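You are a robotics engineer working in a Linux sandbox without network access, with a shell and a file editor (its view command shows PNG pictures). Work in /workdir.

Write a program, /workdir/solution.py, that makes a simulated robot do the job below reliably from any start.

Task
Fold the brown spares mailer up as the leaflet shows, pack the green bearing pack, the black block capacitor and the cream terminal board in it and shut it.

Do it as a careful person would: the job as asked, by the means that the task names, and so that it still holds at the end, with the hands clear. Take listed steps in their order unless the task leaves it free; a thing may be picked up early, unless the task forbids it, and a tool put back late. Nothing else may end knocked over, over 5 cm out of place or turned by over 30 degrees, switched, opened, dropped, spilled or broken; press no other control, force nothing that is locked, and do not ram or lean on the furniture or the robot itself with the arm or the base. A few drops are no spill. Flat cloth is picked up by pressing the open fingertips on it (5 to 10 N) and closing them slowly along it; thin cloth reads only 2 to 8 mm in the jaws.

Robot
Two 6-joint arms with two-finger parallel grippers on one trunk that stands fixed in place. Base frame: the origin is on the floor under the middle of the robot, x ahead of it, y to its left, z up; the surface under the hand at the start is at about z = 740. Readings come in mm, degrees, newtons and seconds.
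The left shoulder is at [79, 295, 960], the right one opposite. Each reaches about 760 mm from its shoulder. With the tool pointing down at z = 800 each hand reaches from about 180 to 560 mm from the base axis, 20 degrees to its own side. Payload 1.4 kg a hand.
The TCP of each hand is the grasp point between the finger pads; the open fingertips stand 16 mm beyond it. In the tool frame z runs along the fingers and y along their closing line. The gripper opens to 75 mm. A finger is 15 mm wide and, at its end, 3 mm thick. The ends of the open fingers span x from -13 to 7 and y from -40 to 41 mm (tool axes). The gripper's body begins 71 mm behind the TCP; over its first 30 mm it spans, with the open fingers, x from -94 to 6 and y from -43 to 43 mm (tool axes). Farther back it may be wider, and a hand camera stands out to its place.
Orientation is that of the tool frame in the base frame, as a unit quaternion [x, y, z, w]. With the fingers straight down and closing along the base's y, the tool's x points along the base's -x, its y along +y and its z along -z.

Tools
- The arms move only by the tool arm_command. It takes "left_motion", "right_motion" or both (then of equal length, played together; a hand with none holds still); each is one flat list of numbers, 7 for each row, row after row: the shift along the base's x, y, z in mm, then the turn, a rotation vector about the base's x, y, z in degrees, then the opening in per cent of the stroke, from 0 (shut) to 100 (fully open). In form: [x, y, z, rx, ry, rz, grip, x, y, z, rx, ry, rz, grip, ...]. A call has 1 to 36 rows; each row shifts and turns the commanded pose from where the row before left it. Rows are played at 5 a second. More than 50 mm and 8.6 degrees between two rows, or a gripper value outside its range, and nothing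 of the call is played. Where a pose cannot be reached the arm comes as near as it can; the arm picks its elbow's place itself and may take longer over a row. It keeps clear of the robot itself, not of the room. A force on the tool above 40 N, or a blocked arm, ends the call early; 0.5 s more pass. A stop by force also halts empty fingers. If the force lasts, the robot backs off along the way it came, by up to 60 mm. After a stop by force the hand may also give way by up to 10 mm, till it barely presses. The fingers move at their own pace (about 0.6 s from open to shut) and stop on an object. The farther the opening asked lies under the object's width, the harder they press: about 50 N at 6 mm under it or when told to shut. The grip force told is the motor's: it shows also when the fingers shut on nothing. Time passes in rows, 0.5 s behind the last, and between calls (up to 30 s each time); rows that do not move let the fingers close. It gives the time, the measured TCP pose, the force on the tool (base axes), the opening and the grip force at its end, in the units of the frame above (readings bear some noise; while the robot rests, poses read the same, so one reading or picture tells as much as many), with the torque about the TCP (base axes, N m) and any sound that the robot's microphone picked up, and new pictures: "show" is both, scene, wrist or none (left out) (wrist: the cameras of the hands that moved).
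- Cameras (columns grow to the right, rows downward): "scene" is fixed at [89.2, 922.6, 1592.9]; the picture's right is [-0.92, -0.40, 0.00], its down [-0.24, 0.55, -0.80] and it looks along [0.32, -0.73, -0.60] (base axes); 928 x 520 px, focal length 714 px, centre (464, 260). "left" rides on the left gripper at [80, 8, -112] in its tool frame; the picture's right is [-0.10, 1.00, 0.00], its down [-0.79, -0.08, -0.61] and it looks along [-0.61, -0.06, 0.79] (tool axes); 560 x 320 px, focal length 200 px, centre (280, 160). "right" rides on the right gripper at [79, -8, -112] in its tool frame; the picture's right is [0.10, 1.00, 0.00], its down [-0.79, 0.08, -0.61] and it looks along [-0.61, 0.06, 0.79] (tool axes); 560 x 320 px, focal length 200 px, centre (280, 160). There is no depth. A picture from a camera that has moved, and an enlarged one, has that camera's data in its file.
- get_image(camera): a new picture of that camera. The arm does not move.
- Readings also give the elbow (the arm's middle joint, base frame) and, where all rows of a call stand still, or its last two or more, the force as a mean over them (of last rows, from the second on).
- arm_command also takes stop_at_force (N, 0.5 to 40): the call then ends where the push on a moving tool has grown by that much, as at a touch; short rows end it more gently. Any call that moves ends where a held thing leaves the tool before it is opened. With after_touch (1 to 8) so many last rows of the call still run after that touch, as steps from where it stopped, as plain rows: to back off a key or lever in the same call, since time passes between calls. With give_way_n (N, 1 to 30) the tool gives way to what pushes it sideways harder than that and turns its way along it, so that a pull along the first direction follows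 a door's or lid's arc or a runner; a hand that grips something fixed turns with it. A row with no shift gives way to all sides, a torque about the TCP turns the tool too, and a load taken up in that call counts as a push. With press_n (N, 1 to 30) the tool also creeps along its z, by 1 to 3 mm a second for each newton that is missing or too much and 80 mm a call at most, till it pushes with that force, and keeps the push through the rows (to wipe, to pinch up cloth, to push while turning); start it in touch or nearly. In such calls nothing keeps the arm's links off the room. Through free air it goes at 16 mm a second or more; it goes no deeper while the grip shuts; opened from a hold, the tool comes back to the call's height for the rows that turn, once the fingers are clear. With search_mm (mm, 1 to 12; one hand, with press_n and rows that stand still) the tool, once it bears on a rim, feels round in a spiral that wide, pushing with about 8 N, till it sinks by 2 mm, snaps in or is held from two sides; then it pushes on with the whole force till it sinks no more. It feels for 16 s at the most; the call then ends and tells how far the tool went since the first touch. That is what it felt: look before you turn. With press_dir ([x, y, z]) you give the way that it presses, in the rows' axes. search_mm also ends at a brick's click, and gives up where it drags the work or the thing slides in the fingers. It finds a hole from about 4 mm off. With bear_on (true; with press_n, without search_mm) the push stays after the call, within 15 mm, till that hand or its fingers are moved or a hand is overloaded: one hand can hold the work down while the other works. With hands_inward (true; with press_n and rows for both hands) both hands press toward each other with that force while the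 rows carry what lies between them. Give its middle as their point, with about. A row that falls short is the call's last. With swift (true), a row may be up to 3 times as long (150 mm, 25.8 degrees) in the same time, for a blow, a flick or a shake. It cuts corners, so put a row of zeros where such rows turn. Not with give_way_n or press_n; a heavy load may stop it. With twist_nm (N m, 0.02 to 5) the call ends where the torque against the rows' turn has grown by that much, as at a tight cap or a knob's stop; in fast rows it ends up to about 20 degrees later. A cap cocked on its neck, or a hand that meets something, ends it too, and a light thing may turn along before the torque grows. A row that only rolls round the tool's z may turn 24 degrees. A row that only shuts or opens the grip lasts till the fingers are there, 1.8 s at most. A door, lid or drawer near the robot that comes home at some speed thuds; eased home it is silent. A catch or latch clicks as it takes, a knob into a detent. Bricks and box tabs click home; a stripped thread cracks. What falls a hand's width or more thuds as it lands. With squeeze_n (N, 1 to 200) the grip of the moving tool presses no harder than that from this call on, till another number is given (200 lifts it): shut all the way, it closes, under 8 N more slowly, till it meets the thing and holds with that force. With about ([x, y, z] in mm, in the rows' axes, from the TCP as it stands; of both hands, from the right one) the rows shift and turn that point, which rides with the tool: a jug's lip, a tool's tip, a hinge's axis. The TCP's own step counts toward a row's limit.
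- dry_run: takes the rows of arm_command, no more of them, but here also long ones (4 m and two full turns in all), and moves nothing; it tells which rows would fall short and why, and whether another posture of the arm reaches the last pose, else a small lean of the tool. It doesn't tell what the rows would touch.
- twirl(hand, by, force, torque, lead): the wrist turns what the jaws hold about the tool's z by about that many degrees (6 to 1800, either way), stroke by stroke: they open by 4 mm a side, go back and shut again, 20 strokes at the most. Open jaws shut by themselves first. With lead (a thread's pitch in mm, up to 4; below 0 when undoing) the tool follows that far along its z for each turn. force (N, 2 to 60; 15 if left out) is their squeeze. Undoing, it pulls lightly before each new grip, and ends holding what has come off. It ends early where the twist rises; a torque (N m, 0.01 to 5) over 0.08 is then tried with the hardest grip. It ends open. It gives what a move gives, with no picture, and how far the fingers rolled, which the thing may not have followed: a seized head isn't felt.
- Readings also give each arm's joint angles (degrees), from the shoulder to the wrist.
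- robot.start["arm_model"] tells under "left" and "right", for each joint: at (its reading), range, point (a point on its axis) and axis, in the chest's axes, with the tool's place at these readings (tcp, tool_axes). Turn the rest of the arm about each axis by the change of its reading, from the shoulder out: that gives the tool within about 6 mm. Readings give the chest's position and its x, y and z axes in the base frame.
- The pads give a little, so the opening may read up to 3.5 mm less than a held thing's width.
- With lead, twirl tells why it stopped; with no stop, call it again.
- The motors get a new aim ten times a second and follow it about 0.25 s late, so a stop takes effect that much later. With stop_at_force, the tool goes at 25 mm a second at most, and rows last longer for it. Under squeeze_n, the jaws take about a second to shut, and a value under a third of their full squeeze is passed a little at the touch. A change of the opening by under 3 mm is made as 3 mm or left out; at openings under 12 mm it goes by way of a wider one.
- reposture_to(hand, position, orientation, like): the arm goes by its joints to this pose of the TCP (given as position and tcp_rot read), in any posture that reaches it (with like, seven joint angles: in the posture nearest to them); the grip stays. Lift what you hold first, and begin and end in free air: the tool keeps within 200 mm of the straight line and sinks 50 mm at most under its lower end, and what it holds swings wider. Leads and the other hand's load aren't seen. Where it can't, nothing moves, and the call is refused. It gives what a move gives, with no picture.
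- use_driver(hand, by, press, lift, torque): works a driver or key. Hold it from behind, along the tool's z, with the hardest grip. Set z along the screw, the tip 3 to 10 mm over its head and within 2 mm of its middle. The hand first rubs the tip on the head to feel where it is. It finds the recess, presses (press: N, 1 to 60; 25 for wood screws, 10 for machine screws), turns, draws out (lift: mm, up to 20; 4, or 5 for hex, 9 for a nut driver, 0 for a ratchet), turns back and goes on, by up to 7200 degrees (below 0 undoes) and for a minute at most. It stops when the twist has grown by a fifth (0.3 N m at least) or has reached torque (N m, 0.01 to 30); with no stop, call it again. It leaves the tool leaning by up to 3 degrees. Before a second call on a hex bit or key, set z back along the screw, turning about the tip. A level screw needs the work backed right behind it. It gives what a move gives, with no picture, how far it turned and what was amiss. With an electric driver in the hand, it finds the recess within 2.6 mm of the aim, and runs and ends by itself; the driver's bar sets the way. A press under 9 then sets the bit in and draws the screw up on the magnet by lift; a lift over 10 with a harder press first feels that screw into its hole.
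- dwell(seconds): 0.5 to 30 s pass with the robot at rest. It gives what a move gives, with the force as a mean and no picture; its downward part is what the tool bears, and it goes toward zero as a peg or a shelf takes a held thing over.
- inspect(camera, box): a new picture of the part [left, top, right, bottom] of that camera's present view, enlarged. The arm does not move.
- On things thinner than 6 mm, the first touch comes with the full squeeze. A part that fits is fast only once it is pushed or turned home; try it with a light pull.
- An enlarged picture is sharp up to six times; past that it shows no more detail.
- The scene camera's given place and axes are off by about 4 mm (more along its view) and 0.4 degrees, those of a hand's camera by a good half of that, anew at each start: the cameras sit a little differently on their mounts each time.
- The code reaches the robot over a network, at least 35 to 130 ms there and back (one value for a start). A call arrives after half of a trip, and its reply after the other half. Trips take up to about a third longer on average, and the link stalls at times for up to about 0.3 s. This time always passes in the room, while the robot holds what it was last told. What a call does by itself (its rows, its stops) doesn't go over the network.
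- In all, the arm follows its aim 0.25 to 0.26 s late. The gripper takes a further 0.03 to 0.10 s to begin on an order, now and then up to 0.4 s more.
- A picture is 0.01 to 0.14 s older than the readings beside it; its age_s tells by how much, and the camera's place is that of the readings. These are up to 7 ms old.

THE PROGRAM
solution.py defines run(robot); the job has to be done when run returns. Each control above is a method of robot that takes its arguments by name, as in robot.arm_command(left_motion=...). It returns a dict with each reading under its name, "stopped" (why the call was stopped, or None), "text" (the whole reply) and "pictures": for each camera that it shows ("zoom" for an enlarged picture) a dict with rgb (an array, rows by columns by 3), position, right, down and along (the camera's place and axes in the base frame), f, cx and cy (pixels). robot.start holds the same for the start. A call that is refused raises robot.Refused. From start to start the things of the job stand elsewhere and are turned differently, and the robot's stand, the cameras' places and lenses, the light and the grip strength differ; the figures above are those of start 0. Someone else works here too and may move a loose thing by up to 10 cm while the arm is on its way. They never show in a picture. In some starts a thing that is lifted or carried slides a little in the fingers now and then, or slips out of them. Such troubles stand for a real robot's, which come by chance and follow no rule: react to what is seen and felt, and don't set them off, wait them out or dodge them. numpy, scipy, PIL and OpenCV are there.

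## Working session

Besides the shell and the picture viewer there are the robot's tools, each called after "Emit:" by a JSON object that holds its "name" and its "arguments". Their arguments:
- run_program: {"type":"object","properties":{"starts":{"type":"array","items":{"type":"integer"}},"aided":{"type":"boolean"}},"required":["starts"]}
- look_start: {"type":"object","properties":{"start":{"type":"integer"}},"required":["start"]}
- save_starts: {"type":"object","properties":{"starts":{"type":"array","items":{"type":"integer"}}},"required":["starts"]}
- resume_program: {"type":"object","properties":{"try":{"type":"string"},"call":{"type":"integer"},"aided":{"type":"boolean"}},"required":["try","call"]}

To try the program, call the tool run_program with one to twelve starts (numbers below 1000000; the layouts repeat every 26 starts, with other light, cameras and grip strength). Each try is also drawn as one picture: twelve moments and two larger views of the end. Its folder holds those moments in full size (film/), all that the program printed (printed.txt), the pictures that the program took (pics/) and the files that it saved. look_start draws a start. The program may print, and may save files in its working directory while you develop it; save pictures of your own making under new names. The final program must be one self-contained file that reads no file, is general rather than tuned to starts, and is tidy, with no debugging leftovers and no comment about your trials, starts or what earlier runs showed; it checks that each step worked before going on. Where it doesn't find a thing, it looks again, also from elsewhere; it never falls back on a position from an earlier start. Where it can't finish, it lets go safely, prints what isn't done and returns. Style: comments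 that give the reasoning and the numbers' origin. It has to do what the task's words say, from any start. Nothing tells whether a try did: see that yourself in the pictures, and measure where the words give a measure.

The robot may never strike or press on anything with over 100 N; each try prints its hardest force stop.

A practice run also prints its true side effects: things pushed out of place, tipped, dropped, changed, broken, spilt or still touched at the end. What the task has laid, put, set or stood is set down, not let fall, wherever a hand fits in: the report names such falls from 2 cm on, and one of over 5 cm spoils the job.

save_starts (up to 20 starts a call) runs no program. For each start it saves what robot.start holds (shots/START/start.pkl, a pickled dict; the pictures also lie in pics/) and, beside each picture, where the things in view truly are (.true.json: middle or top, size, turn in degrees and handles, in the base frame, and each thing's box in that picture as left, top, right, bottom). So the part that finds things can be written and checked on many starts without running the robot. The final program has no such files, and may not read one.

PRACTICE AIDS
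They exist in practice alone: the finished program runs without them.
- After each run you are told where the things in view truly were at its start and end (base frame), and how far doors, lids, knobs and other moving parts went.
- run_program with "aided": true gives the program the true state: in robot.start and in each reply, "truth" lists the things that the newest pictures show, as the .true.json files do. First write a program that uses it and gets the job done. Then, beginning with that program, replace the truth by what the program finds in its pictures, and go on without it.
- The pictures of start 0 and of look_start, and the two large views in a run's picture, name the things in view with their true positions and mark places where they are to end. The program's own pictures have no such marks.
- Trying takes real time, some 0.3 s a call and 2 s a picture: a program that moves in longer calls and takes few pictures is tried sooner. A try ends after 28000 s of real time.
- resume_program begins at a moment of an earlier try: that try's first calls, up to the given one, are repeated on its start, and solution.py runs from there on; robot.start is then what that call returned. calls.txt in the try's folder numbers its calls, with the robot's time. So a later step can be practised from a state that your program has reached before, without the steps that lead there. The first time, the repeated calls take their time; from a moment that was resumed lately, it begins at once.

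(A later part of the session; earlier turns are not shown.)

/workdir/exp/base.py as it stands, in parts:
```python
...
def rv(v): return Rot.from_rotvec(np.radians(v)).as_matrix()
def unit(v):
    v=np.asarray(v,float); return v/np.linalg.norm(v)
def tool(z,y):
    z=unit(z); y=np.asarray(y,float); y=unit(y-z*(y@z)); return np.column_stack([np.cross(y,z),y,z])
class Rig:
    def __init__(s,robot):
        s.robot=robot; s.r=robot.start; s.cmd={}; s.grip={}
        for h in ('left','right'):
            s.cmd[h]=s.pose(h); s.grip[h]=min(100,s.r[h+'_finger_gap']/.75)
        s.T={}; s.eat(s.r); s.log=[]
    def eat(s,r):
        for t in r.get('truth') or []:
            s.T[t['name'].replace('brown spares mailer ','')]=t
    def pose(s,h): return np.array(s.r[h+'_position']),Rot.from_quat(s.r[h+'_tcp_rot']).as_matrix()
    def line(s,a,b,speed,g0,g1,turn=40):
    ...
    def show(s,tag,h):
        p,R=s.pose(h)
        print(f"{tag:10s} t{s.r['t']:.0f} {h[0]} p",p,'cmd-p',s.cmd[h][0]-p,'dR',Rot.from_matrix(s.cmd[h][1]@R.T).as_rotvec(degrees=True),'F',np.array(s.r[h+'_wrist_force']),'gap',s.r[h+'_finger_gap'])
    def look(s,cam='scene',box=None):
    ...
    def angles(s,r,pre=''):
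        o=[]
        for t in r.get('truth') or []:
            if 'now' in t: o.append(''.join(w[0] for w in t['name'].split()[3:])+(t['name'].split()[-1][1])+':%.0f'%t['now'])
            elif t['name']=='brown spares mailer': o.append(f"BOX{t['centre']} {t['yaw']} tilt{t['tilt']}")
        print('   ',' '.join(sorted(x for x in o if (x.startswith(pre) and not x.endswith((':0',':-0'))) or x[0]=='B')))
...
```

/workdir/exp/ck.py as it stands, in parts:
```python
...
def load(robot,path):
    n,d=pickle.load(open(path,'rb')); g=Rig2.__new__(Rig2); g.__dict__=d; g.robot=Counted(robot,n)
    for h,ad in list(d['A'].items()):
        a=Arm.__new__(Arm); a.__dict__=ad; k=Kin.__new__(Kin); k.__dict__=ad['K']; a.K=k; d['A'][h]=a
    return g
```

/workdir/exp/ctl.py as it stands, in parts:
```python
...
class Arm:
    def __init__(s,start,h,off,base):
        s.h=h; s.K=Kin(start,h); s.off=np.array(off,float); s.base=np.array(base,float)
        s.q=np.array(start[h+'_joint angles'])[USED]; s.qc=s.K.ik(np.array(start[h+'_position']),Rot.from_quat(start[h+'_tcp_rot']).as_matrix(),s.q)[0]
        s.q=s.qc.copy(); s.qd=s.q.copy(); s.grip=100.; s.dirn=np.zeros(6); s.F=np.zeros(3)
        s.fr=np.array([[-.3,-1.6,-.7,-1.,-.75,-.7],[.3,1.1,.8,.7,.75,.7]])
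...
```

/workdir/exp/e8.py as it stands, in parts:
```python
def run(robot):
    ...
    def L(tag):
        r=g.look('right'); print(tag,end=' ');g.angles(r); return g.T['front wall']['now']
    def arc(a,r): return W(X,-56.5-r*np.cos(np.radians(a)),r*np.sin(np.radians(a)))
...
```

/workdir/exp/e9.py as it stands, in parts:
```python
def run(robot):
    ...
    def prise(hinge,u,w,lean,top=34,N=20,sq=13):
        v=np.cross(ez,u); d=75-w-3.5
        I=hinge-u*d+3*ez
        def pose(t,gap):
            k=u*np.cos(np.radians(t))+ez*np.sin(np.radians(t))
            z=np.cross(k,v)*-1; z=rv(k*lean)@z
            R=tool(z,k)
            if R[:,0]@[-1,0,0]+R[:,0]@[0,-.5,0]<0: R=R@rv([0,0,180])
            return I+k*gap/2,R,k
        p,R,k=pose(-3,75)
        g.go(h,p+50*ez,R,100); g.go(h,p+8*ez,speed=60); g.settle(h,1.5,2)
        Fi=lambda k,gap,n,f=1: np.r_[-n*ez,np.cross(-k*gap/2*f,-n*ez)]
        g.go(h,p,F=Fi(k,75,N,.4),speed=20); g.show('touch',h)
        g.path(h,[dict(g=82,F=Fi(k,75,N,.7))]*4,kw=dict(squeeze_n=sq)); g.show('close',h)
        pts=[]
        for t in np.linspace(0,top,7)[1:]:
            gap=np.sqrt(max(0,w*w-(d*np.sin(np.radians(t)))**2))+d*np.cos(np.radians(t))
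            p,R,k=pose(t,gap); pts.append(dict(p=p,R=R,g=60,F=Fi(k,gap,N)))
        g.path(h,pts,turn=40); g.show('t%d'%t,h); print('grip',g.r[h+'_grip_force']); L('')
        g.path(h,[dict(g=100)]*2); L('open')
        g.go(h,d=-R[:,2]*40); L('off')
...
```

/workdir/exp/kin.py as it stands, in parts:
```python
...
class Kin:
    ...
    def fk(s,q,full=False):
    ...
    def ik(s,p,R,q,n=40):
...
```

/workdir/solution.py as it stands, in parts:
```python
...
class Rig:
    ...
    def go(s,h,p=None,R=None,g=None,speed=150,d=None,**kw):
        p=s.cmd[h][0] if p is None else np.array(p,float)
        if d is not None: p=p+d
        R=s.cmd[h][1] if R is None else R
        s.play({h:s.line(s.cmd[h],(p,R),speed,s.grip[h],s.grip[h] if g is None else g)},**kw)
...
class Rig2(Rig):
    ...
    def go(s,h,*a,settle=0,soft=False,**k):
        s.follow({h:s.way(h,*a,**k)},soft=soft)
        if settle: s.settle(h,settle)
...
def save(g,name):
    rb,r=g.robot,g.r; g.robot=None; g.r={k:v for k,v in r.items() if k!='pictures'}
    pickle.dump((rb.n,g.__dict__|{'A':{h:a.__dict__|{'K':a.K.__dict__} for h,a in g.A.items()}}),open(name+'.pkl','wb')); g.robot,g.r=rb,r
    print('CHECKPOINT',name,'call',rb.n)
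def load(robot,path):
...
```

```bash
cd /workdir; python3 - <<'E'
import json,numpy as np
for n in range(26):
    T={}
    for c in ('scene','left','right'):
        j=json.load(open(f'shots/{n}/pics/000_{c}.true.json'))
        for t in (j if isinstance(j,list) else j['things']): T[t['name']]=t
    s=f'{n:2d} '
    for k,t in T.items():
        if 'mailer ' in k or 'goal' in k: continue
        p=t.get('centre') or t.get('top')
        s+=f"{k.split()[-1][:5]}({p[0]:.0f},{p[1]:.0f},{t.get('yaw',0):.0f}) "
    print(s)
E
MUJOCO_GL=osmesa timeout 20 python3 -c "
import mujoco
m=mujoco.MjModel.from_xml_string('<mujoco/>'); r=mujoco.Renderer(m,64,64); print('gl ok')" 2>&1 | tail -1
```

```text
 0 maile(395,-4,-66) pack(532,241,15) capac(444,214,22) board(334,-248,-71) 
 1 maile(431,-9,-158) pack(389,268,-34) capac(547,202,5) board(363,-365,88) 
 2 maile(451,-120,-14) pack(427,248,-97) capac(525,331,-167) board(408,-276,-122) 
 3 maile(348,-19,146) pack(305,221,139) capac(423,243,-169) board(347,-373,-84) 
 4 maile(433,158,-63) pack(382,499,-166) capac(509,398,-1) board(585,-76,-67) 
 5 maile(412,86,-84) pack(565,330,-128) capac(476,472,-70) board(504,-232,81) 
 6 maile(523,24,159) pack(461,350,-74) capac(563,289,106) board(535,-274,-119) 
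 7 maile(446,5,-40) pack(331,467,-127) capac(511,346,-160) board(403,-174,160) 
 8 maile(455,140,-75) pack(524,402,-60) capac(607,270,19) board(482,-217,110) 
 9 maile(405,148,-166) pack(332,437,170) capac(499,367,-144) board(266,-216,-49) 
10 maile(477,99,-27) pack(406,392,-137) capac(385,309,103) board(509,-210,-132) 
11 maile(435,146,-99) pack(474,382,94) capac(624,225,132) board(526,-251,-37) 
12 maile(495,103,153) pack(553,259,148) capac(654,366,177) board(433,-316,155) 
13 maile(408,33,-70) pack(488,294,-94) capac(391,344,-33) board(475,-297,77) 
14 maile(420,-68,-85) pack(546,211,168) capac(446,210,162) board(537,-393,99) 
15 maile(395,125,-71) pack(389,307,154) capac(506,294,8) board(355,-271,-39) 
16 maile(380,100,-111) pack(540,225,-122) capac(589,393,100) board(489,-236,22) 
17 maile(493,22,-141) pack(439,220,-101) capac(455,365,79) board(405,-330,-33) 
18 maile(469,-72,-87) pack(523,262,-70) capac(696,104,13) board(407,-386,-152) 
19 maile(408,32,-153) pack(306,298,-29) capac(524,265,73) board(317,-369,-3) 
20 maile(345,20,-46) pack(375,310,134) capac(259,279,-80) board(345,-245,30) 
21 maile(417,68,-74) pack(324,344,-179) capac(467,368,-173) board(501,-198,-19) 
22 maile(359,154,-94) pack(386,357,35) capac(274,348,35) board(505,-191,-138) 
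23 maile(413,-8,4) pack(275,357,-93) capac(489,311,-102) board(519,-186,-67) 
24 maile(499,-73,59) pack(474,231,51) capac(620,203,-24) board(536,-452,161) 
25 maile(440,-17,-27) pack(367,289,-93) capac(348,192,-147) board(439,-350,49) 
AttributeError: 'NoneType' object has no attribute 'glGetError'
```

```bash
mkdir -p /workdir/mock /workdir/src; cd /workdir; cat > mock/sim.py <<'E'
# my own rough physics stand-in (development only): checks paths for reach, collisions and jams
import mujoco,numpy as np,pickle,cv2,sys
from scipy.spatial.transform import Rotation as Rot
from scipy.spatial import ConvexHull
exec(open('/workdir/exp/base.py').read().split('class Rig')[0]); exec(open('/workdir/exp/kin.py').read())
CAL18={'left':([0.15,1.34,-0.84,-4.78,1.45,-2.22],[-22.5,-1.44,5.5]),'right':([-0.84,-0.01,0.63,1.57,0.31,0.26],[5.5,4.16,0.71])}
S=lambda v:' '.join('%.6g'%x for x in np.ravel(v))
def box(x0,x1,y0,y1): return [(x0,y0),(x1,y0),(x1,y1),(x0,y1)]
def panels():
    P={'base':(None,None,None,0,[box(-79.2,79.2,-56.5,56.5)]+[box(s*79.2,s*84,a,b) for s in(1,-1) for a,b in((-56.5,-41.4),(-17.8,17.8),(41.4,56.5))]+[box(s*84,s*88.4,-56.5,56.5) for s in(1,-1)]),
       'front wall':('base',(0,-56.5),(-1,0),170,[box(-85,85,-114.3,-56.5)]),'back wall':('base',(0,56.5),(1,0),170,[box(-85,85,56.5,114.5)]),
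       'lid':('back wall',(0,114.5),(1,0),154,[box(-77,77,114.5,224)]),'tuck':('lid',(0,224),(1,0),145,[[(-72.3,224),(72.3,224),(72.3,254),(65.9,269.6),(50.3,276),(-50.3,276),(-65.9,269.6),(-72.3,254)]])}
    for s,n in((1,'right '),(-1,'left ')):
        m=lambda L,t=1:[(s*x,t*y) for x,y in L]
        ear=[(85,60),(133.3,60),(137.3,64),(137.3,96.4),(112.5,110.4),(85,112.4)]
        P[n+'front ear']=('front wall',(s*85,-80),(0,-s),52,[m(ear,-1)]); P[n+'back ear']=('back wall',(s*85,80),(0,-s),52,[m(ear)])
        P[n+'outer wall']=('base',(s*88.4,0),(0,-s),116,[m(box(88.4,146.3,-57.9,57.9))]); P[n+'wall top']=(n+'outer wall',(s*146.3,0),(0,-s),70,[m(box(146.3,153.1,-54,54))])
        P[n+'inner wall']=(n+'wall top',(s*153.1,0),(0,-s),70,[m([(153.1,-54),(209,-50.8),(209,50.8),(153.1,54)])]+[m([(209,19),(212,21),(212,38.5),(209,40.5)],t) for t in(1,-1)])
        P[n+'lid wing']=('lid',(s*77,170),(0,-s),100,[m([(77,117.3),(85,118.8),(93,122.5),(101,128.5),(109,138),(125.8,163.5),(125.8,200.5),(77,217.5)])])
    return P
SEC=[(16,-8,2.5),(-15,-32,7),(-43,-61,19),(-53,-95,23),(-64,-95,24)]
class Refused(Exception): pass
class Mock:
    Refused=Refused
    def __init__(s,blank=(400,0,-90),edge=335,items=(),cal=CAL18,start=18,K=1.5,mu=.85,angles={}):
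        st=pickle.load(open(f'/workdir/shots/{start}/start.pkl','rb')); s.cal=cal; s.K={h:Kin(st,h) for h in cal}; s.P=panels(); s.V={}; A=[]
        def mesh(name,V,ex,mass=0):
            V=np.array(V,float)/1000; s.V[name]=V; A.append(f'<mesh name="{name}" vertex="{S(V)}"/>'); return f'<geom name="{name}" type="mesh" mesh="{name}" mass="{mass}" {ex}/>'
        def blk(x,y,z): return [(a,b,c) for a in x for b in y for c in z]
        def cyl(a,b,r):
            a,b=np.array(a,float),np.array(b,float); Q=tool(b-a,[.3,.9,.1]); return [e+r*(Q[:,0]*np.cos(t)+Q[:,1]*np.sin(t)) for e in(a,b) for t in np.arange(10)*np.pi/5]
        X=mesh('table',blk((edge,1000),(-800,800),(715,740)),'friction=".9" contype="1" conaffinity="30"')
        def panel(n):
            par,pv,ax,L,G=s.P[n]; x=f'<body name="{n}"'+(f' pos="{S([blank[0]/1e3,blank[1]/1e3,.7415])}" euler="0 0 {blank[2]}"><freejoint name="base"/>' if not par else f'><joint name="{n}" pos="{S([pv[0]/1e3,pv[1]/1e3,0])}" axis="{S([*ax,0])}" range="-100 172" stiffness="{K*L/1e3}" damping="{L*4e-5}" armature="2e-5"/>')
            for i,g in enumerate(G): x+=mesh(f'{n}#{i}',[(a,b,z) for a,b in g for z in(-1.5,1.5)],'friction=".5" contype="2" conaffinity="31"',ConvexHull(g).volume*5e-7)
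            return x+''.join(panel(c) for c in s.P if s.P[c][0]==n)+'</body>'
        X+=panel('base'); s.items=[]
        for n,sz,(x,y,yaw) in items:
            s.items.append((n,sz)); X+=f'<body name="{n}" pos="{S([x/1e3,y/1e3,.743+sz[2]/2e3])}" euler="0 0 {yaw}"><freejoint/>'+mesh(n,blk(*[(-v/2,v/2) for v in sz]),'friction=".6" contype="16" conaffinity="31"',.05)+'</body>'
        act=''
        for h,bit in(('left',4),('right',8)):
            k=s.K[h]; ex=f'friction="{mu}" contype="{bit}" conaffinity="{31-bit}"'; T=lambda V:[k.p0+k.R0@v for v in np.array(V,float)]; pt=k.pt; w=k.p0+k.R0@[-44.5,0,-166]
            geo=[[],[cyl(pt[1],pt[2],32)],[cyl(pt[2],pt[3],30)],[cyl(pt[3]-k.ax[3]*38,pt[3]+k.ax[3]*38,34),cyl(pt[3]+(pt[4]-w),pt[4],25),cyl(w+unit(pt[4]-w)*32,w+unit(pt[4]-w)*95,30)],[cyl(w+k.R0[:,2]*20,w-k.R0[:,2]*28,30)],
                 [T(blk((-97,4),(-40,40),(-88,-64))),T(cyl((-44.5,0,-88),(-44.5,0,-145),29)),T(blk((-17,72),(-5,5),(-126,-116))),T([(83+a,b,-118+c) for a,c in((16,0),(-16,0),(0,16),(0,-16)) for b in(-20,20)])]]
            for j in range(6):
                X+=f'<body name="{h}{j}" gravcomp="1"'+(f' pos="{S(np.array(cal[h][1])/1e3)}"' if j==0 else '')+f'><inertial pos="{S(pt[min(j+1,5)]/1e3)}" mass=".3" diaginertia=".001 .001 .001"/><joint name="{h}{j}" pos="{S(pt[j]/1e3)}" axis="{S(k.ax[j])}" damping="{[9,9,7,1.2,1,.8][j]}" armature=".02" frictionloss="{[.42,1.9,1.05,.15,.13,.12][j]}" solimpfriction=".999 .9999 .001" solreffriction=".004 1"/>'
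                X+=''.join(mesh(f'{h} {["","upper","fore","wrist","motor","body"][j]}#{i}' if j<5 else f'{h} {["body","motor5","stalk","camera"][i]}',g,ex) for i,g in enumerate(geo[j]))
                act+=f'<position joint="{h}{j}" kp="{[80,80,80,10,10,10][j]}"/>'
            for f in(1,-1):
                X+=f'<body gravcomp="1"><inertial pos="{S(k.p0/1e3)}" mass=".03" diaginertia="1e-5 1e-5 1e-5"/><joint name="{h}f{f}" type="slide" axis="{S(k.R0[:,1]*f)}" range="0 .0375" armature="1" damping="150"/>'
                for i in range(4): X+=mesh(f'{h} {"tip" if i==0 else "finger"}#{f}{i}',T([(x,f*y,z) for z,xb,t in SEC[i:i+2] for x in(5,xb) for y in(0,t)]),ex)
                X+='</body>'
            X+='</body>'*6; act+=f'<position joint="{h}f1" kp="30000" forcerange="-100 100"/>'
        eq=''.join(f'<joint joint1="{h}f1" joint2="{h}f-1" solref=".004 1"/>' for h in cal)
        s.m=m=mujoco.MjModel.from_xml_string(f'<mujoco><option timestep=".002" integrator="implicitfast" cone="elliptic" impratio="20"/><default><geom solref=".004 1" solimp=".99 .999 .001"/></default><asset>{"".join(A)}</asset><worldbody>{X}</worldbody><equality>{eq}</equality><actuator>{act}</actuator></mujoco>')
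        s.d=d=mujoco.MjData(m); s.H=[n for n in s.P if n!='base']; s.hq=np.array([m.joint(n).qposadr[0] for n in s.H]); s.aq={h:m.joint(h+'0').qposadr[0] for h in cal}
        s.rest=np.array([angles.get(n,0.) for n in s.H],float); s.hi=2*s.rest+8; s.lo=s.rest-8; d.qpos[s.hq]=np.radians(s.rest)
        s.qc={h:s.K[h].q0.copy() for h in cal}; s.cmd={h:s.K[h].fk(s.qc[h]) for h in cal}; s.g={h:75. for h in cal}; s.gs=dict(s.g); s.sq={h:50 for h in cal}
        for h in cal: d.qpos[s.aq[h]:s.aq[h]+6]=np.radians(cal[h][0]); d.qpos[s.aq[h]+6:s.aq[h]+8]=.0375
        s.film=[]; s.hits={}; s.n=0; s.run(.3,s.qc); s.start=dict(st)|s.read()
    def run(s,T,q1):
        m,d=s.m,s.d; q0=dict(s.qc); n=int(round(T/.02)); f=np.zeros(6)
        for i in range(1,n+1):
            for a,h in enumerate(('left','right')):
                d.ctrl[7*a:7*a+6]=np.radians(q0[h]+(q1[h]-q0[h])*i/n+s.cal[h][0]-s.K[h].q0)
                s.gs[h]+=np.clip(s.g[h]-s.gs[h],-2.5,2.5); d.ctrl[7*a+6]=(s.gs[h]-(3 if s.gs[h]==0 else 0))/2e3; m.actuator_forcerange[7*a+6]=[-2*min(50,s.sq[h]),100]
            t=np.degrees(d.qpos[s.hq]); up=np.maximum(0,t-s.hi); dn=np.maximum(0,s.lo-t)
            s.rest+=.5*(up-dn)+(t-s.rest)*.02/155; s.hi+=up-dn; s.lo=np.where(up>0,s.rest-8,s.lo-dn); m.qpos_spring[s.hq]=np.radians(s.rest)
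            mujoco.mj_step(m,d,10)
            if i%2==0:
                F={}
                for c in range(d.ncon):
                    a,b=sorted(m.geom(int(g)).name.split('#')[0] for g in d.contact[c].geom)
                    if any(x.split()[-1] in('tip','finger','body','motor','motor5','stalk','camera','wrist','fore','upper') for x in(a,b)): mujoco.mj_contactForce(m,d,c,f); F[a,b]=F.get((a,b),0)+f[0]
                for k,v in F.items(): s.hits[k]=max(s.hits.get(k,0),v)
        s.qc=dict(q1); s.film.append((s.n,d.qpos.copy()))
    def read(s):
        d=s.d; r={'t':d.time,'stopped':None,'text':'t: 0'}
        for h in s.K:
            a=s.aq[h]; q=np.degrees(d.qpos[a:a+6])+s.K[h].q0-s.cal[h][0]; p,R=s.K[h].fk(q)
            r|={h+'_position':p.round(1),h+'_tcp_rot':Rot.from_matrix(R).as_quat(),h+'_joint angles':np.insert(q,2,0).round(1),h+'_finger_gap':round(d.qpos[a+6]*2e3,1),h+'_wrist_force':np.zeros(3),h+'_grip_force':abs(d.actuator_force[6+7*(h=='right')])/2}
        def body(n): b=d.body(n); R=b.xmat.reshape(3,3); return {'centre':b.xpos*1e3,'yaw':np.degrees(np.arctan2(R[1,0],R[0,0])),'tilt':np.degrees(np.arccos(min(1,R[2,2])))}
        r['truth']=[{'name':'brown spares mailer'}|body('base')]+[{'name':'brown spares mailer '+n,'now':np.degrees(d.qpos[i])} for n,i in zip(s.H,s.hq)]+[{'name':n,'size':sz}|body(n) for n,sz in s.items]
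        return r
    def arm_command(s,left_motion=None,right_motion=None,squeeze_n=None,**k):
        M={h:np.reshape(v,(-1,7)) for h,v in(('left',left_motion),('right',right_motion)) if v is not None}; s.n+=1
        for h,v in M.items():
            if len(v)>36 or np.linalg.norm(v[:,:3],axis=1).max()>50 or np.linalg.norm(v[:,3:6],axis=1).max()>8.6: raise Refused('row too long')
            if squeeze_n: s.sq[h]=squeeze_n
        for i in range(len(next(iter(M.values())))):
            q=dict(s.qc)
            for h,v in M.items():
                s.cmd[h]=(s.cmd[h][0]+v[i,:3],rv(v[i,3:6])@s.cmd[h][1]); q[h],e=s.K[h].ik(*s.cmd[h],q[h]); s.g[h]=v[i,6]*.75
                if e>1: print('MOCK: row short',h,e)
            s.run(.2,q)
        s.run(.5,s.qc); return s.read()
    def dwell(s,seconds): s.n+=1; s.run(seconds,s.qc); return s.read()
    def get_image(s,**k): s.n+=1; return s.read()
    def report(s):
        o=', '.join(f"{a}/{b} {v:.0f}".replace('right ','R').replace('left ','L') for (a,b),v in sorted(s.hits.items()) if v>.25); s.hits={}; return o
    def draw(s,qpos,eye,at,W=400,H=300,f=620):
        d=mujoco.MjData(s.m); d.qpos[:]=qpos; mujoco.mj_kinematics(s.m,d); al=unit(np.subtract(at,eye)); rt=unit(np.cross(al,[0,0,1.])); C=np.c_[rt,np.cross(al,rt),al]
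        im=np.full((H,W,3),200,'u1'); Z=np.zeros((H,W),'f4'); uu,vv=np.meshgrid((np.arange(W)-W/2)/f,(np.arange(H)-H/2)/f)
        for n,V in s.V.items():
            b=s.m.geom(n).bodyid[0]; X=((V@d.xmat[b].reshape(3,3).T+d.xpos[b])*1e3)
            if n=='table': X[:,1]=np.clip(X[:,1],at[1]-300,at[1]+300); X[:,0]=np.clip(X[:,0],0,at[0]+300)
            X=(X-eye)@C
            if X[:,2].min()<40 or 'upper' in n or 'fore' in n: continue
            col=np.array((90,110,60) if n=='table' else (110,160,210) if n.split('#')[0] in s.P else (170,110,110) if n[:5]=='left ' else (120,120,170) if n[:5]=='right' else (60,220,60)); h=ConvexHull(X); uv=X[:,:2]/X[:,2:]*f+[W/2,H/2]
            for t,e in zip(h.simplices,h.equations):
                if e[3]<=0: continue
                k=np.zeros((H,W),'u1'); cv2.fillConvexPoly(k,np.round(uv[t]*16).astype('i4'),1,8,4); k=np.nonzero(k); z=np.minimum(-(e[0]*uu[k]+e[1]*vv[k]+e[2])/e[3],1/X[t,2].min()); w=z>Z[k]; k=(k[0][w],k[1][w]); Z[k]=z[w]; im[k]=col*(.7+.4*(e[:3]@unit([-.4,-.7,-.5])))
        return im
    def sheet(s,idx,eye,at,name='/workdir/tmp/m.png',cols=3):
        I=[cv2.putText(s.draw(s.film[i][1],np.array(eye,float),at),f'{i} c{s.film[i][0]}',(3,14),0,.5,(0,0,0)) for i in idx]; I+=[I[0]*0]*(-len(I)%cols)
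        cv2.imwrite(name,np.vstack([np.hstack(I[i:i+cols]) for i in range(0,len(I),cols)]))
E
OMP_NUM_THREADS=1 timeout 100 python3 -c "
exec(open('mock/sim.py').read())
import time
m=Mock(angles={'back wall':90,'front wall':90,'right front ear':90,'right outer wall':40}); t=time.time(); r=m.dwell(2); print(time.time()-t, r['truth'][:4])
m.arm_command(right_motion=[5,0,-25,0,0,0,30]*6)
m.sheet([0,-1],(0,-500,1200),(400,0,800),cols=2)"
```

```text
0.375870943069458 [{'name': 'brown spares mailer', 'centre': array([400.8,  -0. , 741.6]), 'yaw': np.float64(-89.79942794068208), 'tilt': np.float64(0.07044255085703102)}, {'name': 'brown spares mailer front wall', 'now': np.float64(90.0695798083698)}, {'name': 'brown spares mailer back wall', 'now': np.float64(87.44908127350655)}, {'name': 'brown spares mailer lid', 'now': np.float64(-0.13747948108031824)}]
```

View /workdir/tmp/m.png

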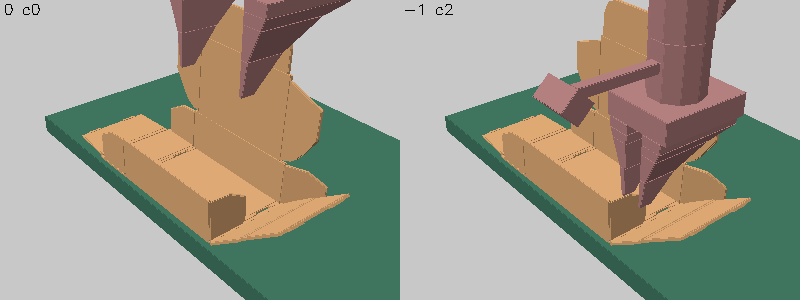

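```bash
cd /workdir; cat > src/a_base.py <<'E'
"""Fold the spares mailer as its leaflet shows, pack the three parts and shut it.

Units are mm, degrees and newtons. The mailer's own frame has its origin on the table under the
middle of the base panel, x to the right, y toward the lid and z up.
"""
import cv2
import numpy as np
from scipy.ndimage import map_coordinates
from scipy.optimize import least_squares
from scipy.spatial.transform import Rotation

X, Y, Z = np.eye(3)
TABLE = 740.0
CARD = 3.0


class Stuck(Exception):
    """A step can't be completed."""


def unit(v):
    return np.asarray(v, float) / np.linalg.norm(v)


def cos(angle):
    return np.cos(np.radians(angle))


def sin(angle):
    return np.sin(np.radians(angle))


def wrap(angle, period=360):
    return (angle + period / 2) % period - period / 2


def turn(axis, angle):
    """Matrix of a turn about a unit axis."""
    x, y, z = axis
    cross = np.array([[0, -z, y], [z, 0, -x], [-y, x, 0]])
    return np.eye(3) + sin(angle) * cross + (1 - cos(angle)) * cross @ cross


def rotvec(matrix):
    return Rotation.from_matrix(matrix).as_rotvec(degrees=True)


def spin(vector):
    return Rotation.from_rotvec(vector, degrees=True).as_matrix()


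def attitude(along, camera):
    """Tool axes with the fingers pointing `along` and the camera's side (the fingers' straight
    edge, tool x) as near to `camera` as that allows."""
    z = unit(along)
    y = unit(np.cross(z, camera))
    return np.column_stack([np.cross(y, z), y, z])

E
cat > src/b_arm.py <<'E'

# ------------------------------------------------------------------------------------- the arms

JOINTS = [0, 1, 3, 4, 5, 6]     # the readings list a seventh joint, which is fixed
TIP = np.array([0, 0, 16.0])    # the fingertips' middle, from the TCP
OPEN = 75.0
# Each joint is a spring toward its aim, in N m per radian, and lags by its friction, in degrees
# when it moves down or up its range. Both were identified from aims against readings.
STIFFNESS = np.array([80, 80, 80, 10, 10, 10.0])
FRICTION = np.array([[-0.3, -1.6, -0.7, -1.0, -0.75, -0.7], [0.3, 1.1, 0.8, 0.7, 0.75, 0.7]])


class OutOfReach(Stuck):
    pass


def lowest(axes):
    """How far the lowest corner of the shut fingertips lies below their middle."""
    return -min(axes[2] @ [x, y, 0] for x in (-8, 5) for y in (-2.5, 2.5))


class Arm:
    """One arm: its kinematics, its calibration and the rows that it has yet to play.

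    All poses are those of the fingertips' middle. The joints are soft, so a pose is turned into
    joint angles, the lag of friction and the give under a wanted push are added to these, and the
    pose that this gives is what the robot is told.
    """

    def __init__(self, start, name):
        self.name = name
        self.side = 1 if name == "right" else -1
        model = start["arm_model"][name]
        chest = np.array([0, 0, round(start["chest position"][2], -1)])
        self.at = np.array(model["at"])[JOINTS]
        self.low, self.high = np.array(model["range"])[JOINTS].T + [[1], [-1]]
        self.points = np.array(model["point"])[JOINTS] + chest
        self.axes = np.array([unit(model["axis"][j]) for j in JOINTS])
        self.tcp = np.array(model["tcp"]) + chest
        self.tool = Rotation.from_matrix(np.array(model["tool_axes"]).T).as_matrix()
        self.offset = np.zeros(6)       # true joint angles less their readings
        self.shift = np.zeros(3)        # true place of the arm's foot less the model's
        self.friction = FRICTION.copy()
        self.gap = OPEN
        self.read(start)
        self.restart()

    def restart(self):
        """Take the measured posture as the commanded one."""
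        self.aim = self.sent = self.wanted = self.q
        self.heading = np.zeros(6)
        self.push = np.zeros(6)
        self.rows = []

    def read(self, reply):
        """Joint angles are told to 0.1 degree; the TCP's position (0.1 mm) sharpens them."""
        q = np.array(reply[self.name + "_joint angles"])[JOINTS]
        p, _, jacobian = self.chain(q)
        system = np.vstack([np.eye(6) / 0.04, np.radians(jacobian[:3]) / 0.1])
        miss = np.r_[np.zeros(6), (reply[self.name + "_position"] - p) / 0.1]
        self.q = q + np.linalg.lstsq(system, miss, rcond=None)[0]
        self.opening = reply[self.name + "_finger_gap"]

    def chain(self, q, point=np.zeros(3)):
        """Position, axes and Jacobian of a point of the tool in the robot's own model."""
        axes, origin = np.eye(3), np.zeros(3)
        pivots, lines = [], []
        for pivot, axis, angle in zip(self.points, self.axes, q - self.at):
            pivots.append(axes @ pivot + origin)
            lines.append(axes @ axis)
            axes = axes @ turn(axis, angle)
            origin = pivots[-1] - axes @ pivot
        p = axes @ (self.tcp + self.tool @ point) + origin
        lines = np.array(lines)
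        return p, axes @ self.tool, np.vstack([np.cross(lines, p - pivots).T, lines.T])

    def pose(self, q=None):
        """Where the fingertips truly are at these readings (the present ones if none)."""
        p, axes, _ = self.chain((self.q if q is None else q) + self.offset, TIP)
        return p + self.shift, axes

    def solve(self, p, axes, q=None):
        """The readings at which the fingertips truly have this pose, or None."""
        if q is None:
            out = p - self.points[0]
            q = np.array([np.degrees(np.arctan2(out[1], out[0])), 30, 90, 45, 90, 0.0])
        weight = np.array([1, 1, 1, 200, 200, 200])
        for _ in range(30):
            here, now, jacobian = self.chain(q + self.offset, TIP)
            miss = weight * np.r_[p - self.shift - here, np.radians(rotvec(axes @ now.T))]
            if np.linalg.norm(miss) < 0.05:
                return q
            jacobian = jacobian * weight[:, None]
            step = np.degrees(np.linalg.solve(jacobian.T @ jacobian + 4 * np.eye(6),
                                              jacobian.T @ miss))
            q = np.clip(q + step * min(1, 25 / np.abs(step).max()), self.low, self.high)
        return None

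    def reaches(self, p, axes, spare=4):
        """Whether the pose leaves every joint some degrees to spare for friction and pushing."""
        q = self.solve(p, axes)
        return q is not None and min((q - self.low).min(), (self.high - q).min()) > spare

    def give(self, q, push):
        """How far the aim must lead the joints for a force and moment (N mm) at the fingertips."""
        jacobian = self.chain(q + self.offset, TIP)[2]
        return np.degrees(jacobian.T @ push / 1000 / STIFFNESS)

    def step(self, q, push):
        """Queue one posture, in as many rows as a row's limits (50 mm, 8.6 degrees) ask for."""
        change = q - self.wanted
        moves = np.abs(change) > np.where(np.sign(change) == self.heading, 0, 0.15)
        self.heading = np.where(moves, np.sign(change), self.heading)
        self.wanted = np.where(moves, q, self.wanted)
        lag = np.where(self.heading > 0, self.friction[1], self.friction[0]) * (self.heading != 0)
        self.push = push
        self.command(self.wanted + lag + self.give(q, push))

    def command(self, aim):
        aim = np.clip(aim, self.low, self.high)
        (p0, axes0, _), (p1, axes1, _) = self.chain(self.aim), self.chain(aim)
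        size = max(np.linalg.norm(p1 - p0) / 47, np.linalg.norm(rotvec(axes1 @ axes0.T)) / 8.3)
        for between in np.linspace(self.aim, aim, int(size) + 2)[1:]:
            self.rows.append((between, self.gap))
        self.aim = aim

    def to(self, p=None, axes=None, gap=None, push=(0, 0, 0), speed=120, by=0):
        """Queue a straight move to a pose (or `by` a shift), ending with that push."""
        p0, axes0 = self.pose(self.wanted)
        p = (p0 if p is None else p) + by
        twist = np.zeros(3) if axes is None else rotvec(axes @ axes0.T)
        push0, push = self.push, np.r_[push, 0, 0, 0][:6]
        self.gap = self.gap if gap is None else gap
        count = 1 + int(max(np.linalg.norm(p - p0) * 5 / speed, np.linalg.norm(twist) / 7,
                            np.linalg.norm((push - push0)[:3]) / 4))
        for part in np.arange(1, count + 1) / count:
            q = self.solve(p0 + (p - p0) * part, spin(twist * part) @ axes0, self.wanted)
            if q is None:
                raise OutOfReach(f"the {self.name} hand can't reach {np.round(p)}")
            self.step(q, push0 + (push - push0) * part)
        return self

    def swing(self, p, axes, gap=None):
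        """Queue a move by the joints, for free air: it never runs into a joint's limit."""
        goal = self.solve(p, axes)
        if goal is None:
            raise OutOfReach(f"the {self.name} hand can't reach {np.round(p)}")
        self.gap = self.gap if gap is None else gap
        p0, axes0 = self.pose(self.wanted)
        count = 1 + int(max(np.linalg.norm(p - p0) / 40, np.linalg.norm(rotvec(axes @ axes0.T)) / 7,
                            np.abs(goal - self.wanted).max() / 9))
        for q in np.linspace(self.wanted, goal, count + 1)[1:]:
            self.step(q, np.zeros(6))
        return self

    def back(self, distance, gap=None):
        """Queue a move back along the fingers."""
        return self.to(by=-distance * self.pose(self.wanted)[1][:, 2], gap=gap)

    def wait(self, rows=1, gap=None):
        self.gap = self.gap if gap is None else gap
        self.rows += [(self.aim, self.gap)] * rows
        return self

    def miss(self):
        return self.pose(self.wanted)[0] - self.pose()[0]

    def correct(self):
        """Queue a nudge against what the fingertips miss. The shoulder and elbow stick most, so
        the lighter joints take the larger share; each one that moves is led by its friction."""
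        give = self.give(self.wanted, self.push)
        lag = self.aim - self.q - give
        jacobian = np.radians(self.chain(self.q + self.offset, TIP)[2][:3])
        share = np.array([1, 0.25, 0.5, 1, 1, 0.3])
        shared = jacobian * share
        step = 0.5 * (self.wanted - self.q)
        step += share * np.linalg.solve(shared.T @ shared + 0.05 * np.eye(6),
                                        shared.T @ (self.miss() - jacobian @ step))
        moves = np.abs(step) * np.linalg.norm(jacobian, axis=0) > 0.35
        lead = np.where(step > 0, self.friction[1], self.friction[0])
        loaded = (np.sign(step) == np.sign(lag)) & (np.abs(lag) > 0.8 * np.abs(lead))
        self.heading = np.where(moves, np.sign(step), self.heading)
        self.command(np.where(moves, self.q + step + np.where(loaded, lag, 0.85 * lead) + give,
                              self.aim))


class Rig:
    """Both arms, and the calls that play their queued rows."""

    def __init__(self, robot):
        self.robot = robot
        self.left, self.right = Arm(robot.start, "left"), Arm(robot.start, "right")
        self.arms = (self.left, self.right)
        self.reply = robot.start

    def other(self, arm):
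        return self.left if arm is self.right else self.right

    def take(self, reply):
        self.reply = reply
        for arm in self.arms:
            arm.read(reply)
        return reply

    def meet(self):
        """Let the arm with fewer queued rows wait for the other."""
        count = max(len(arm.rows) for arm in self.arms)
        for arm in self.arms:
            arm.wait(count - len(arm.rows))

    def play(self, **options):
        """Play the queued rows of both arms together, 36 to a call."""
        busy = [arm for arm in self.arms if arm.rows]
        count = max((len(arm.rows) for arm in busy), default=0)
        queues = [arm.wait(count - len(arm.rows)).rows for arm in busy]
        for arm in busy:
            arm.rows = []
        for first in range(0, count, 36):
            motions = {}
            for arm, queue in zip(busy, queues):
                flat = []
                for aim, gap in queue[first:first + 36]:
                    (p0, axes0, _), (p1, axes1, _) = arm.chain(arm.sent), arm.chain(aim)
                    flat += [*(p1 - p0), *rotvec(axes1 @ axes0.T), gap / OPEN * 100]
                    arm.sent = aim
                motions[arm.name + "_motion"] = [float(v) for v in flat]
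            self.take(self.robot.arm_command(**motions, **options))

    def settle(self, arm, within=1.5, tries=3):
        self.play()
        for _ in range(tries):
            if np.linalg.norm(arm.miss()) < within:
                break
            arm.correct()
            self.play()

E
cat > src/c_mailer.py <<'E'

# ----------------------------------------------------------------------------------- the mailer

# The die-cut, measured on pictures of the flat blank. Creases, from the middle of the base:
WALL, EAR, OUTER, TOP, INNER, LID, WING, TUCK = 56.5, 85.0, 88.4, 146.3, 153.1, 114.5, 77.0, 224.0
EAR_END, INNER_END = 137.3, 209.0
SIDES = {1: "right ", -1: "left "}


def die_cut():
    """Each panel, parents first: its parent, a point and the direction of its crease (folding up
    is positive) and its outline, anticlockwise on the flat blank."""
    def both(half):
        return half + [(-x, y) for x, y in reversed(half)]

    panels = {
        "base": (None, (0, 0), (1, 0), both([(OUTER, -WALL), (OUTER, WALL)])),
        "front wall": ("base", (0, -WALL), (-1, 0), both([(EAR, -114.3), (EAR, -WALL)])),
        "back wall": ("base", (0, WALL), (1, 0), both([(EAR, WALL), (EAR, LID)])),
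        "lid": ("back wall", (0, LID), (1, 0), both([(WING, LID), (WING, TUCK)])),
        "tuck": ("lid", (0, TUCK), (1, 0), both([(72.3, TUCK), (72.3, 254), (70.6, 262.4),
                                                 (65.9, 269.6), (58.7, 274.3), (50.3, 276)])),
    }
    ear = [(EAR, 60), (133.3, 60), (EAR_END, 64), (EAR_END, 96.4), (112.5, 110.4), (EAR, 112.4)]
    right = {
        "front ear": ("front wall", EAR, [(x, -y) for x, y in reversed(ear)]),
        "back ear": ("back wall", EAR, ear),
        "outer wall": ("base", OUTER, [(OUTER, -57.9), (TOP, -57.9), (TOP, 57.9), (OUTER, 57.9)]),
        "wall top": ("outer wall", TOP, [(TOP, -54), (INNER, -54), (INNER, 54), (TOP, 54)]),
        "inner wall": ("wall top", INNER,
                       [(INNER, -54), (INNER_END, -50.8), (INNER_END, 50.8), (INNER, 54)]),
        "lid wing": ("lid", WING, [(WING, 117.3), (85, 118.8), (93, 122.5), (101, 128.5), (109, 138),
                                   (125.8, 163.5), (125.8, 200.5), (WING, 217.5)]),
    }
    for side, prefix in SIDES.items():
        for name, (parent, crease, outline) in right.items():
            panels[prefix + name] = (prefix + parent if parent in right else parent,
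                                     (side * crease, 0), (0, -side),
                                     [(side * x, y) for x, y in outline[::side]])
    return {name: (parent, np.array([*point, 0.0]), np.array([*axis, 0.0]),
                   np.array([(x, y, 0.0) for x, y in outline]))
            for name, (parent, point, axis, outline) in panels.items()}


PANELS = die_cut()


class Frame:
    """The mailer's frame as one hand sees it: x runs out to that hand's side, so one description
    of a move serves both hands."""

    def __init__(self, centre, yaw, side=1):
        self.origin = np.array([*centre, TABLE])
        self.axes = turn(Z, yaw) * [side, 1, 1]

    def at(self, x, y, z):
        return self.origin + self.axes @ [x, y, z]

    def way(self, x, y, z):
        return self.axes @ [x, y, z]

    def aim(self, along, camera):
        return attitude(self.way(*along), self.way(*camera))


class Mailer:
    """Where the mailer lies and how far each crease is folded."""

    def __init__(self, centre, yaw):
        self.centre, self.yaw = np.array(centre, float), yaw
        self.angles = {name: 0.0 for name in PANELS if name != "base"}

    def frame(self, arm):
        return Frame(self.centre, self.yaw, arm.side)

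E
cat > src/dev.py <<'E'

# ======== development only
import pickle, sys
np.set_printoptions(precision=1, suppress=True, linewidth=200)
CAL18={'left':([0.15,1.34,-0.84,-4.78,1.45,-2.22],[-22.5,-1.44,5.5]),'right':([-0.84,-0.01,0.63,1.57,0.31,0.26],[5.5,4.16,0.71])}
class Counted:
    def __init__(s,robot,n=0): s.robot=robot; s.n=n; s.start=robot.start; s.Refused=robot.Refused; s.mock=hasattr(robot,'hits'); s.T={}; s.eat(robot.start)
    def eat(s,r):
        s.seen=set()
        for t in r.get('truth') or []: n=t['name'].replace('brown spares mailer ',''); s.T[n]=t; s.seen.add(n)
    def __getattr__(s,k):
        f=getattr(s.robot,k)
        def call(**kw):
            s.n+=1; r=f(**kw); s.eat(r)
            for l in r['text'].split('\n'):
                if ':' not in l or 'reach' in l or 'stop' in l or 'sound' in l or 'heard' in l: print('  !!',s.n,l[:200])
            return r
        return call
def short(n): return ''.join(w[0] for w in n.split()).upper() if ' ' in n else n
def tell(job,tag=''):
    rb=job.robot; T=rb.T; m=T['brown spares mailer']
    print(f"[{tag}] c{rb.n} t{job.reply['t']:.0f} box({m['centre'][0]:.0f},{m['centre'][1]:.0f},{m['yaw']:.0f},tilt{m['tilt']:.0f})",' '.join(f"{short(n)}{t['now']:.0f}" for n,t in sorted(T.items()) if 'now' in t and n in rb.seen and abs(t['now']-rb.__dict__.setdefault('told',{}).get(n,0))>1.4))
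    rb.told|={n:t['now'] for n,t in T.items() if 'now' in t and n in rb.seen and abs(t['now']-rb.told.get(n,0))>1.4}
    if rb.mock:
        h=rb.robot.report()
        if h: print(f'      f{len(rb.robot.film)-1} hits:',h)
def truth_look(job,tag='',cam='scene'):
    job.play()
    if not job.robot.mock: job.take(job.robot.get_image(camera=cam))
    T=job.robot.T; m=T['brown spares mailer']; job.box.centre=np.array(m['centre'][:2],float); job.box.yaw=m['yaw']
    for n in job.box.angles:
        if n in T: job.box.angles[n]=T[n]['now']
    tell(job,tag)
def save(job,name):
    job.play(); rb=job.robot
    if rb.mock:
        m=rb.robot; pickle.dump((m.d.qpos.copy(),m.d.qvel.copy(),{k:getattr(m,k) for k in('rest','hi','lo','qc','cmd','g','gs','sq','n')}),open('/workdir/tmp/mock_'+name+'.sim','wb'))
    d={k:v for k,v in job.__dict__.items() if k not in('robot','left','right','arms','box','reply')}
    pickle.dump((rb.n,rb.T,d,job.left.__dict__,job.right.__dict__,job.box.__dict__),open(('/workdir/tmp/mock_' if rb.mock else '')+name+'.pkl','wb')); print('CHECKPOINT',name,'call',rb.n)
def load(robot,name,run=None):
    mock=hasattr(robot,'hits')
    if mock:
        robot.d.qpos[:],robot.d.qvel[:],d=pickle.load(open('/workdir/tmp/mock_'+name+'.sim','rb')); robot.__dict__|=d; robot.run(.1,robot.qc); robot.start=robot.read()
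    n,T,d,l,r,b=pickle.load(open('/workdir/tmp/mock_'+name+'.pkl' if mock else f'/workdir/runs/{run}/{name}.pkl','rb'))
    job=Job.__new__(Job); job.__dict__=d; job.robot=Counted(robot,n); job.robot.T=T|job.robot.T; job.reply=robot.start
    for k,c,v in(('left',Arm,l),('right',Arm,r),('box',Mailer,b)): o=c.__new__(c); o.__dict__=v; setattr(job,k,o)
    job.arms=(job.left,job.right); return job
def begin(robot):
    job=Job(Counted(robot)); m=job.robot.T['brown spares mailer']; job.box=Mailer(m['centre'][:2],m['yaw']); job.edge=getattr(robot,'edge',330)
    for a in job.arms: a.offset,a.shift=map(np.array,CAL18[a.name])
    return job
Job.look=truth_look
Job.tell=lambda job,tag='': (job.play(),tell(job,tag))
E
cat > mock/go.py <<'E'
# go.py "Mock args" [film indices] [eye] : run solution.py on my mock
import sys,time,traceback
exec(open('/workdir/mock/sim.py').read())
G={}; exec(compile(open('/workdir/solution.py').read(),'solution.py','exec'),G)
m=eval('Mock('+sys.argv[1]+')'); t=time.time()
try: G['run'](m)
except Exception: print(''.join(traceback.format_exc().splitlines(True)[-7:]))
print('wall %.0f s, film %d'%(time.time()-t,len(m.film))); pickle.dump(m.film,open('/workdir/tmp/film.pkl','wb')); open('/workdir/tmp/args','w').write(sys.argv[1])
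E
cat > mock/view.py <<'E'
# view.py "indices" "eye offset" 
import sys
exec(open('/workdir/mock/sim.py').read())
m=eval('Mock('+open('/workdir/tmp/args').read()+')'); m.film=pickle.load(open('/workdir/tmp/film.pkl','rb')); idx=list(eval(sys.argv[1]))
at=m.film[idx[0]][1][:3]*1e3+[0,0,50]; m.sheet(idx,at+(eval(sys.argv[2]) if len(sys.argv)>2 else (-450,-300,380)),at,cols=min(3,len(idx)))
E
sed -i 's/s.cal=cal; s.K=/s.cal=cal; s.edge=edge; s.K=/' mock/sim.py
cat > b.sh <<'E'
#!/bin/bash
# b.sh main.py : build a development solution.py
cd /workdir; cat src/[a-z]_*.py src/dev.py $1 > solution.py
E
chmod +x b.sh
```

```text
(no output)
```

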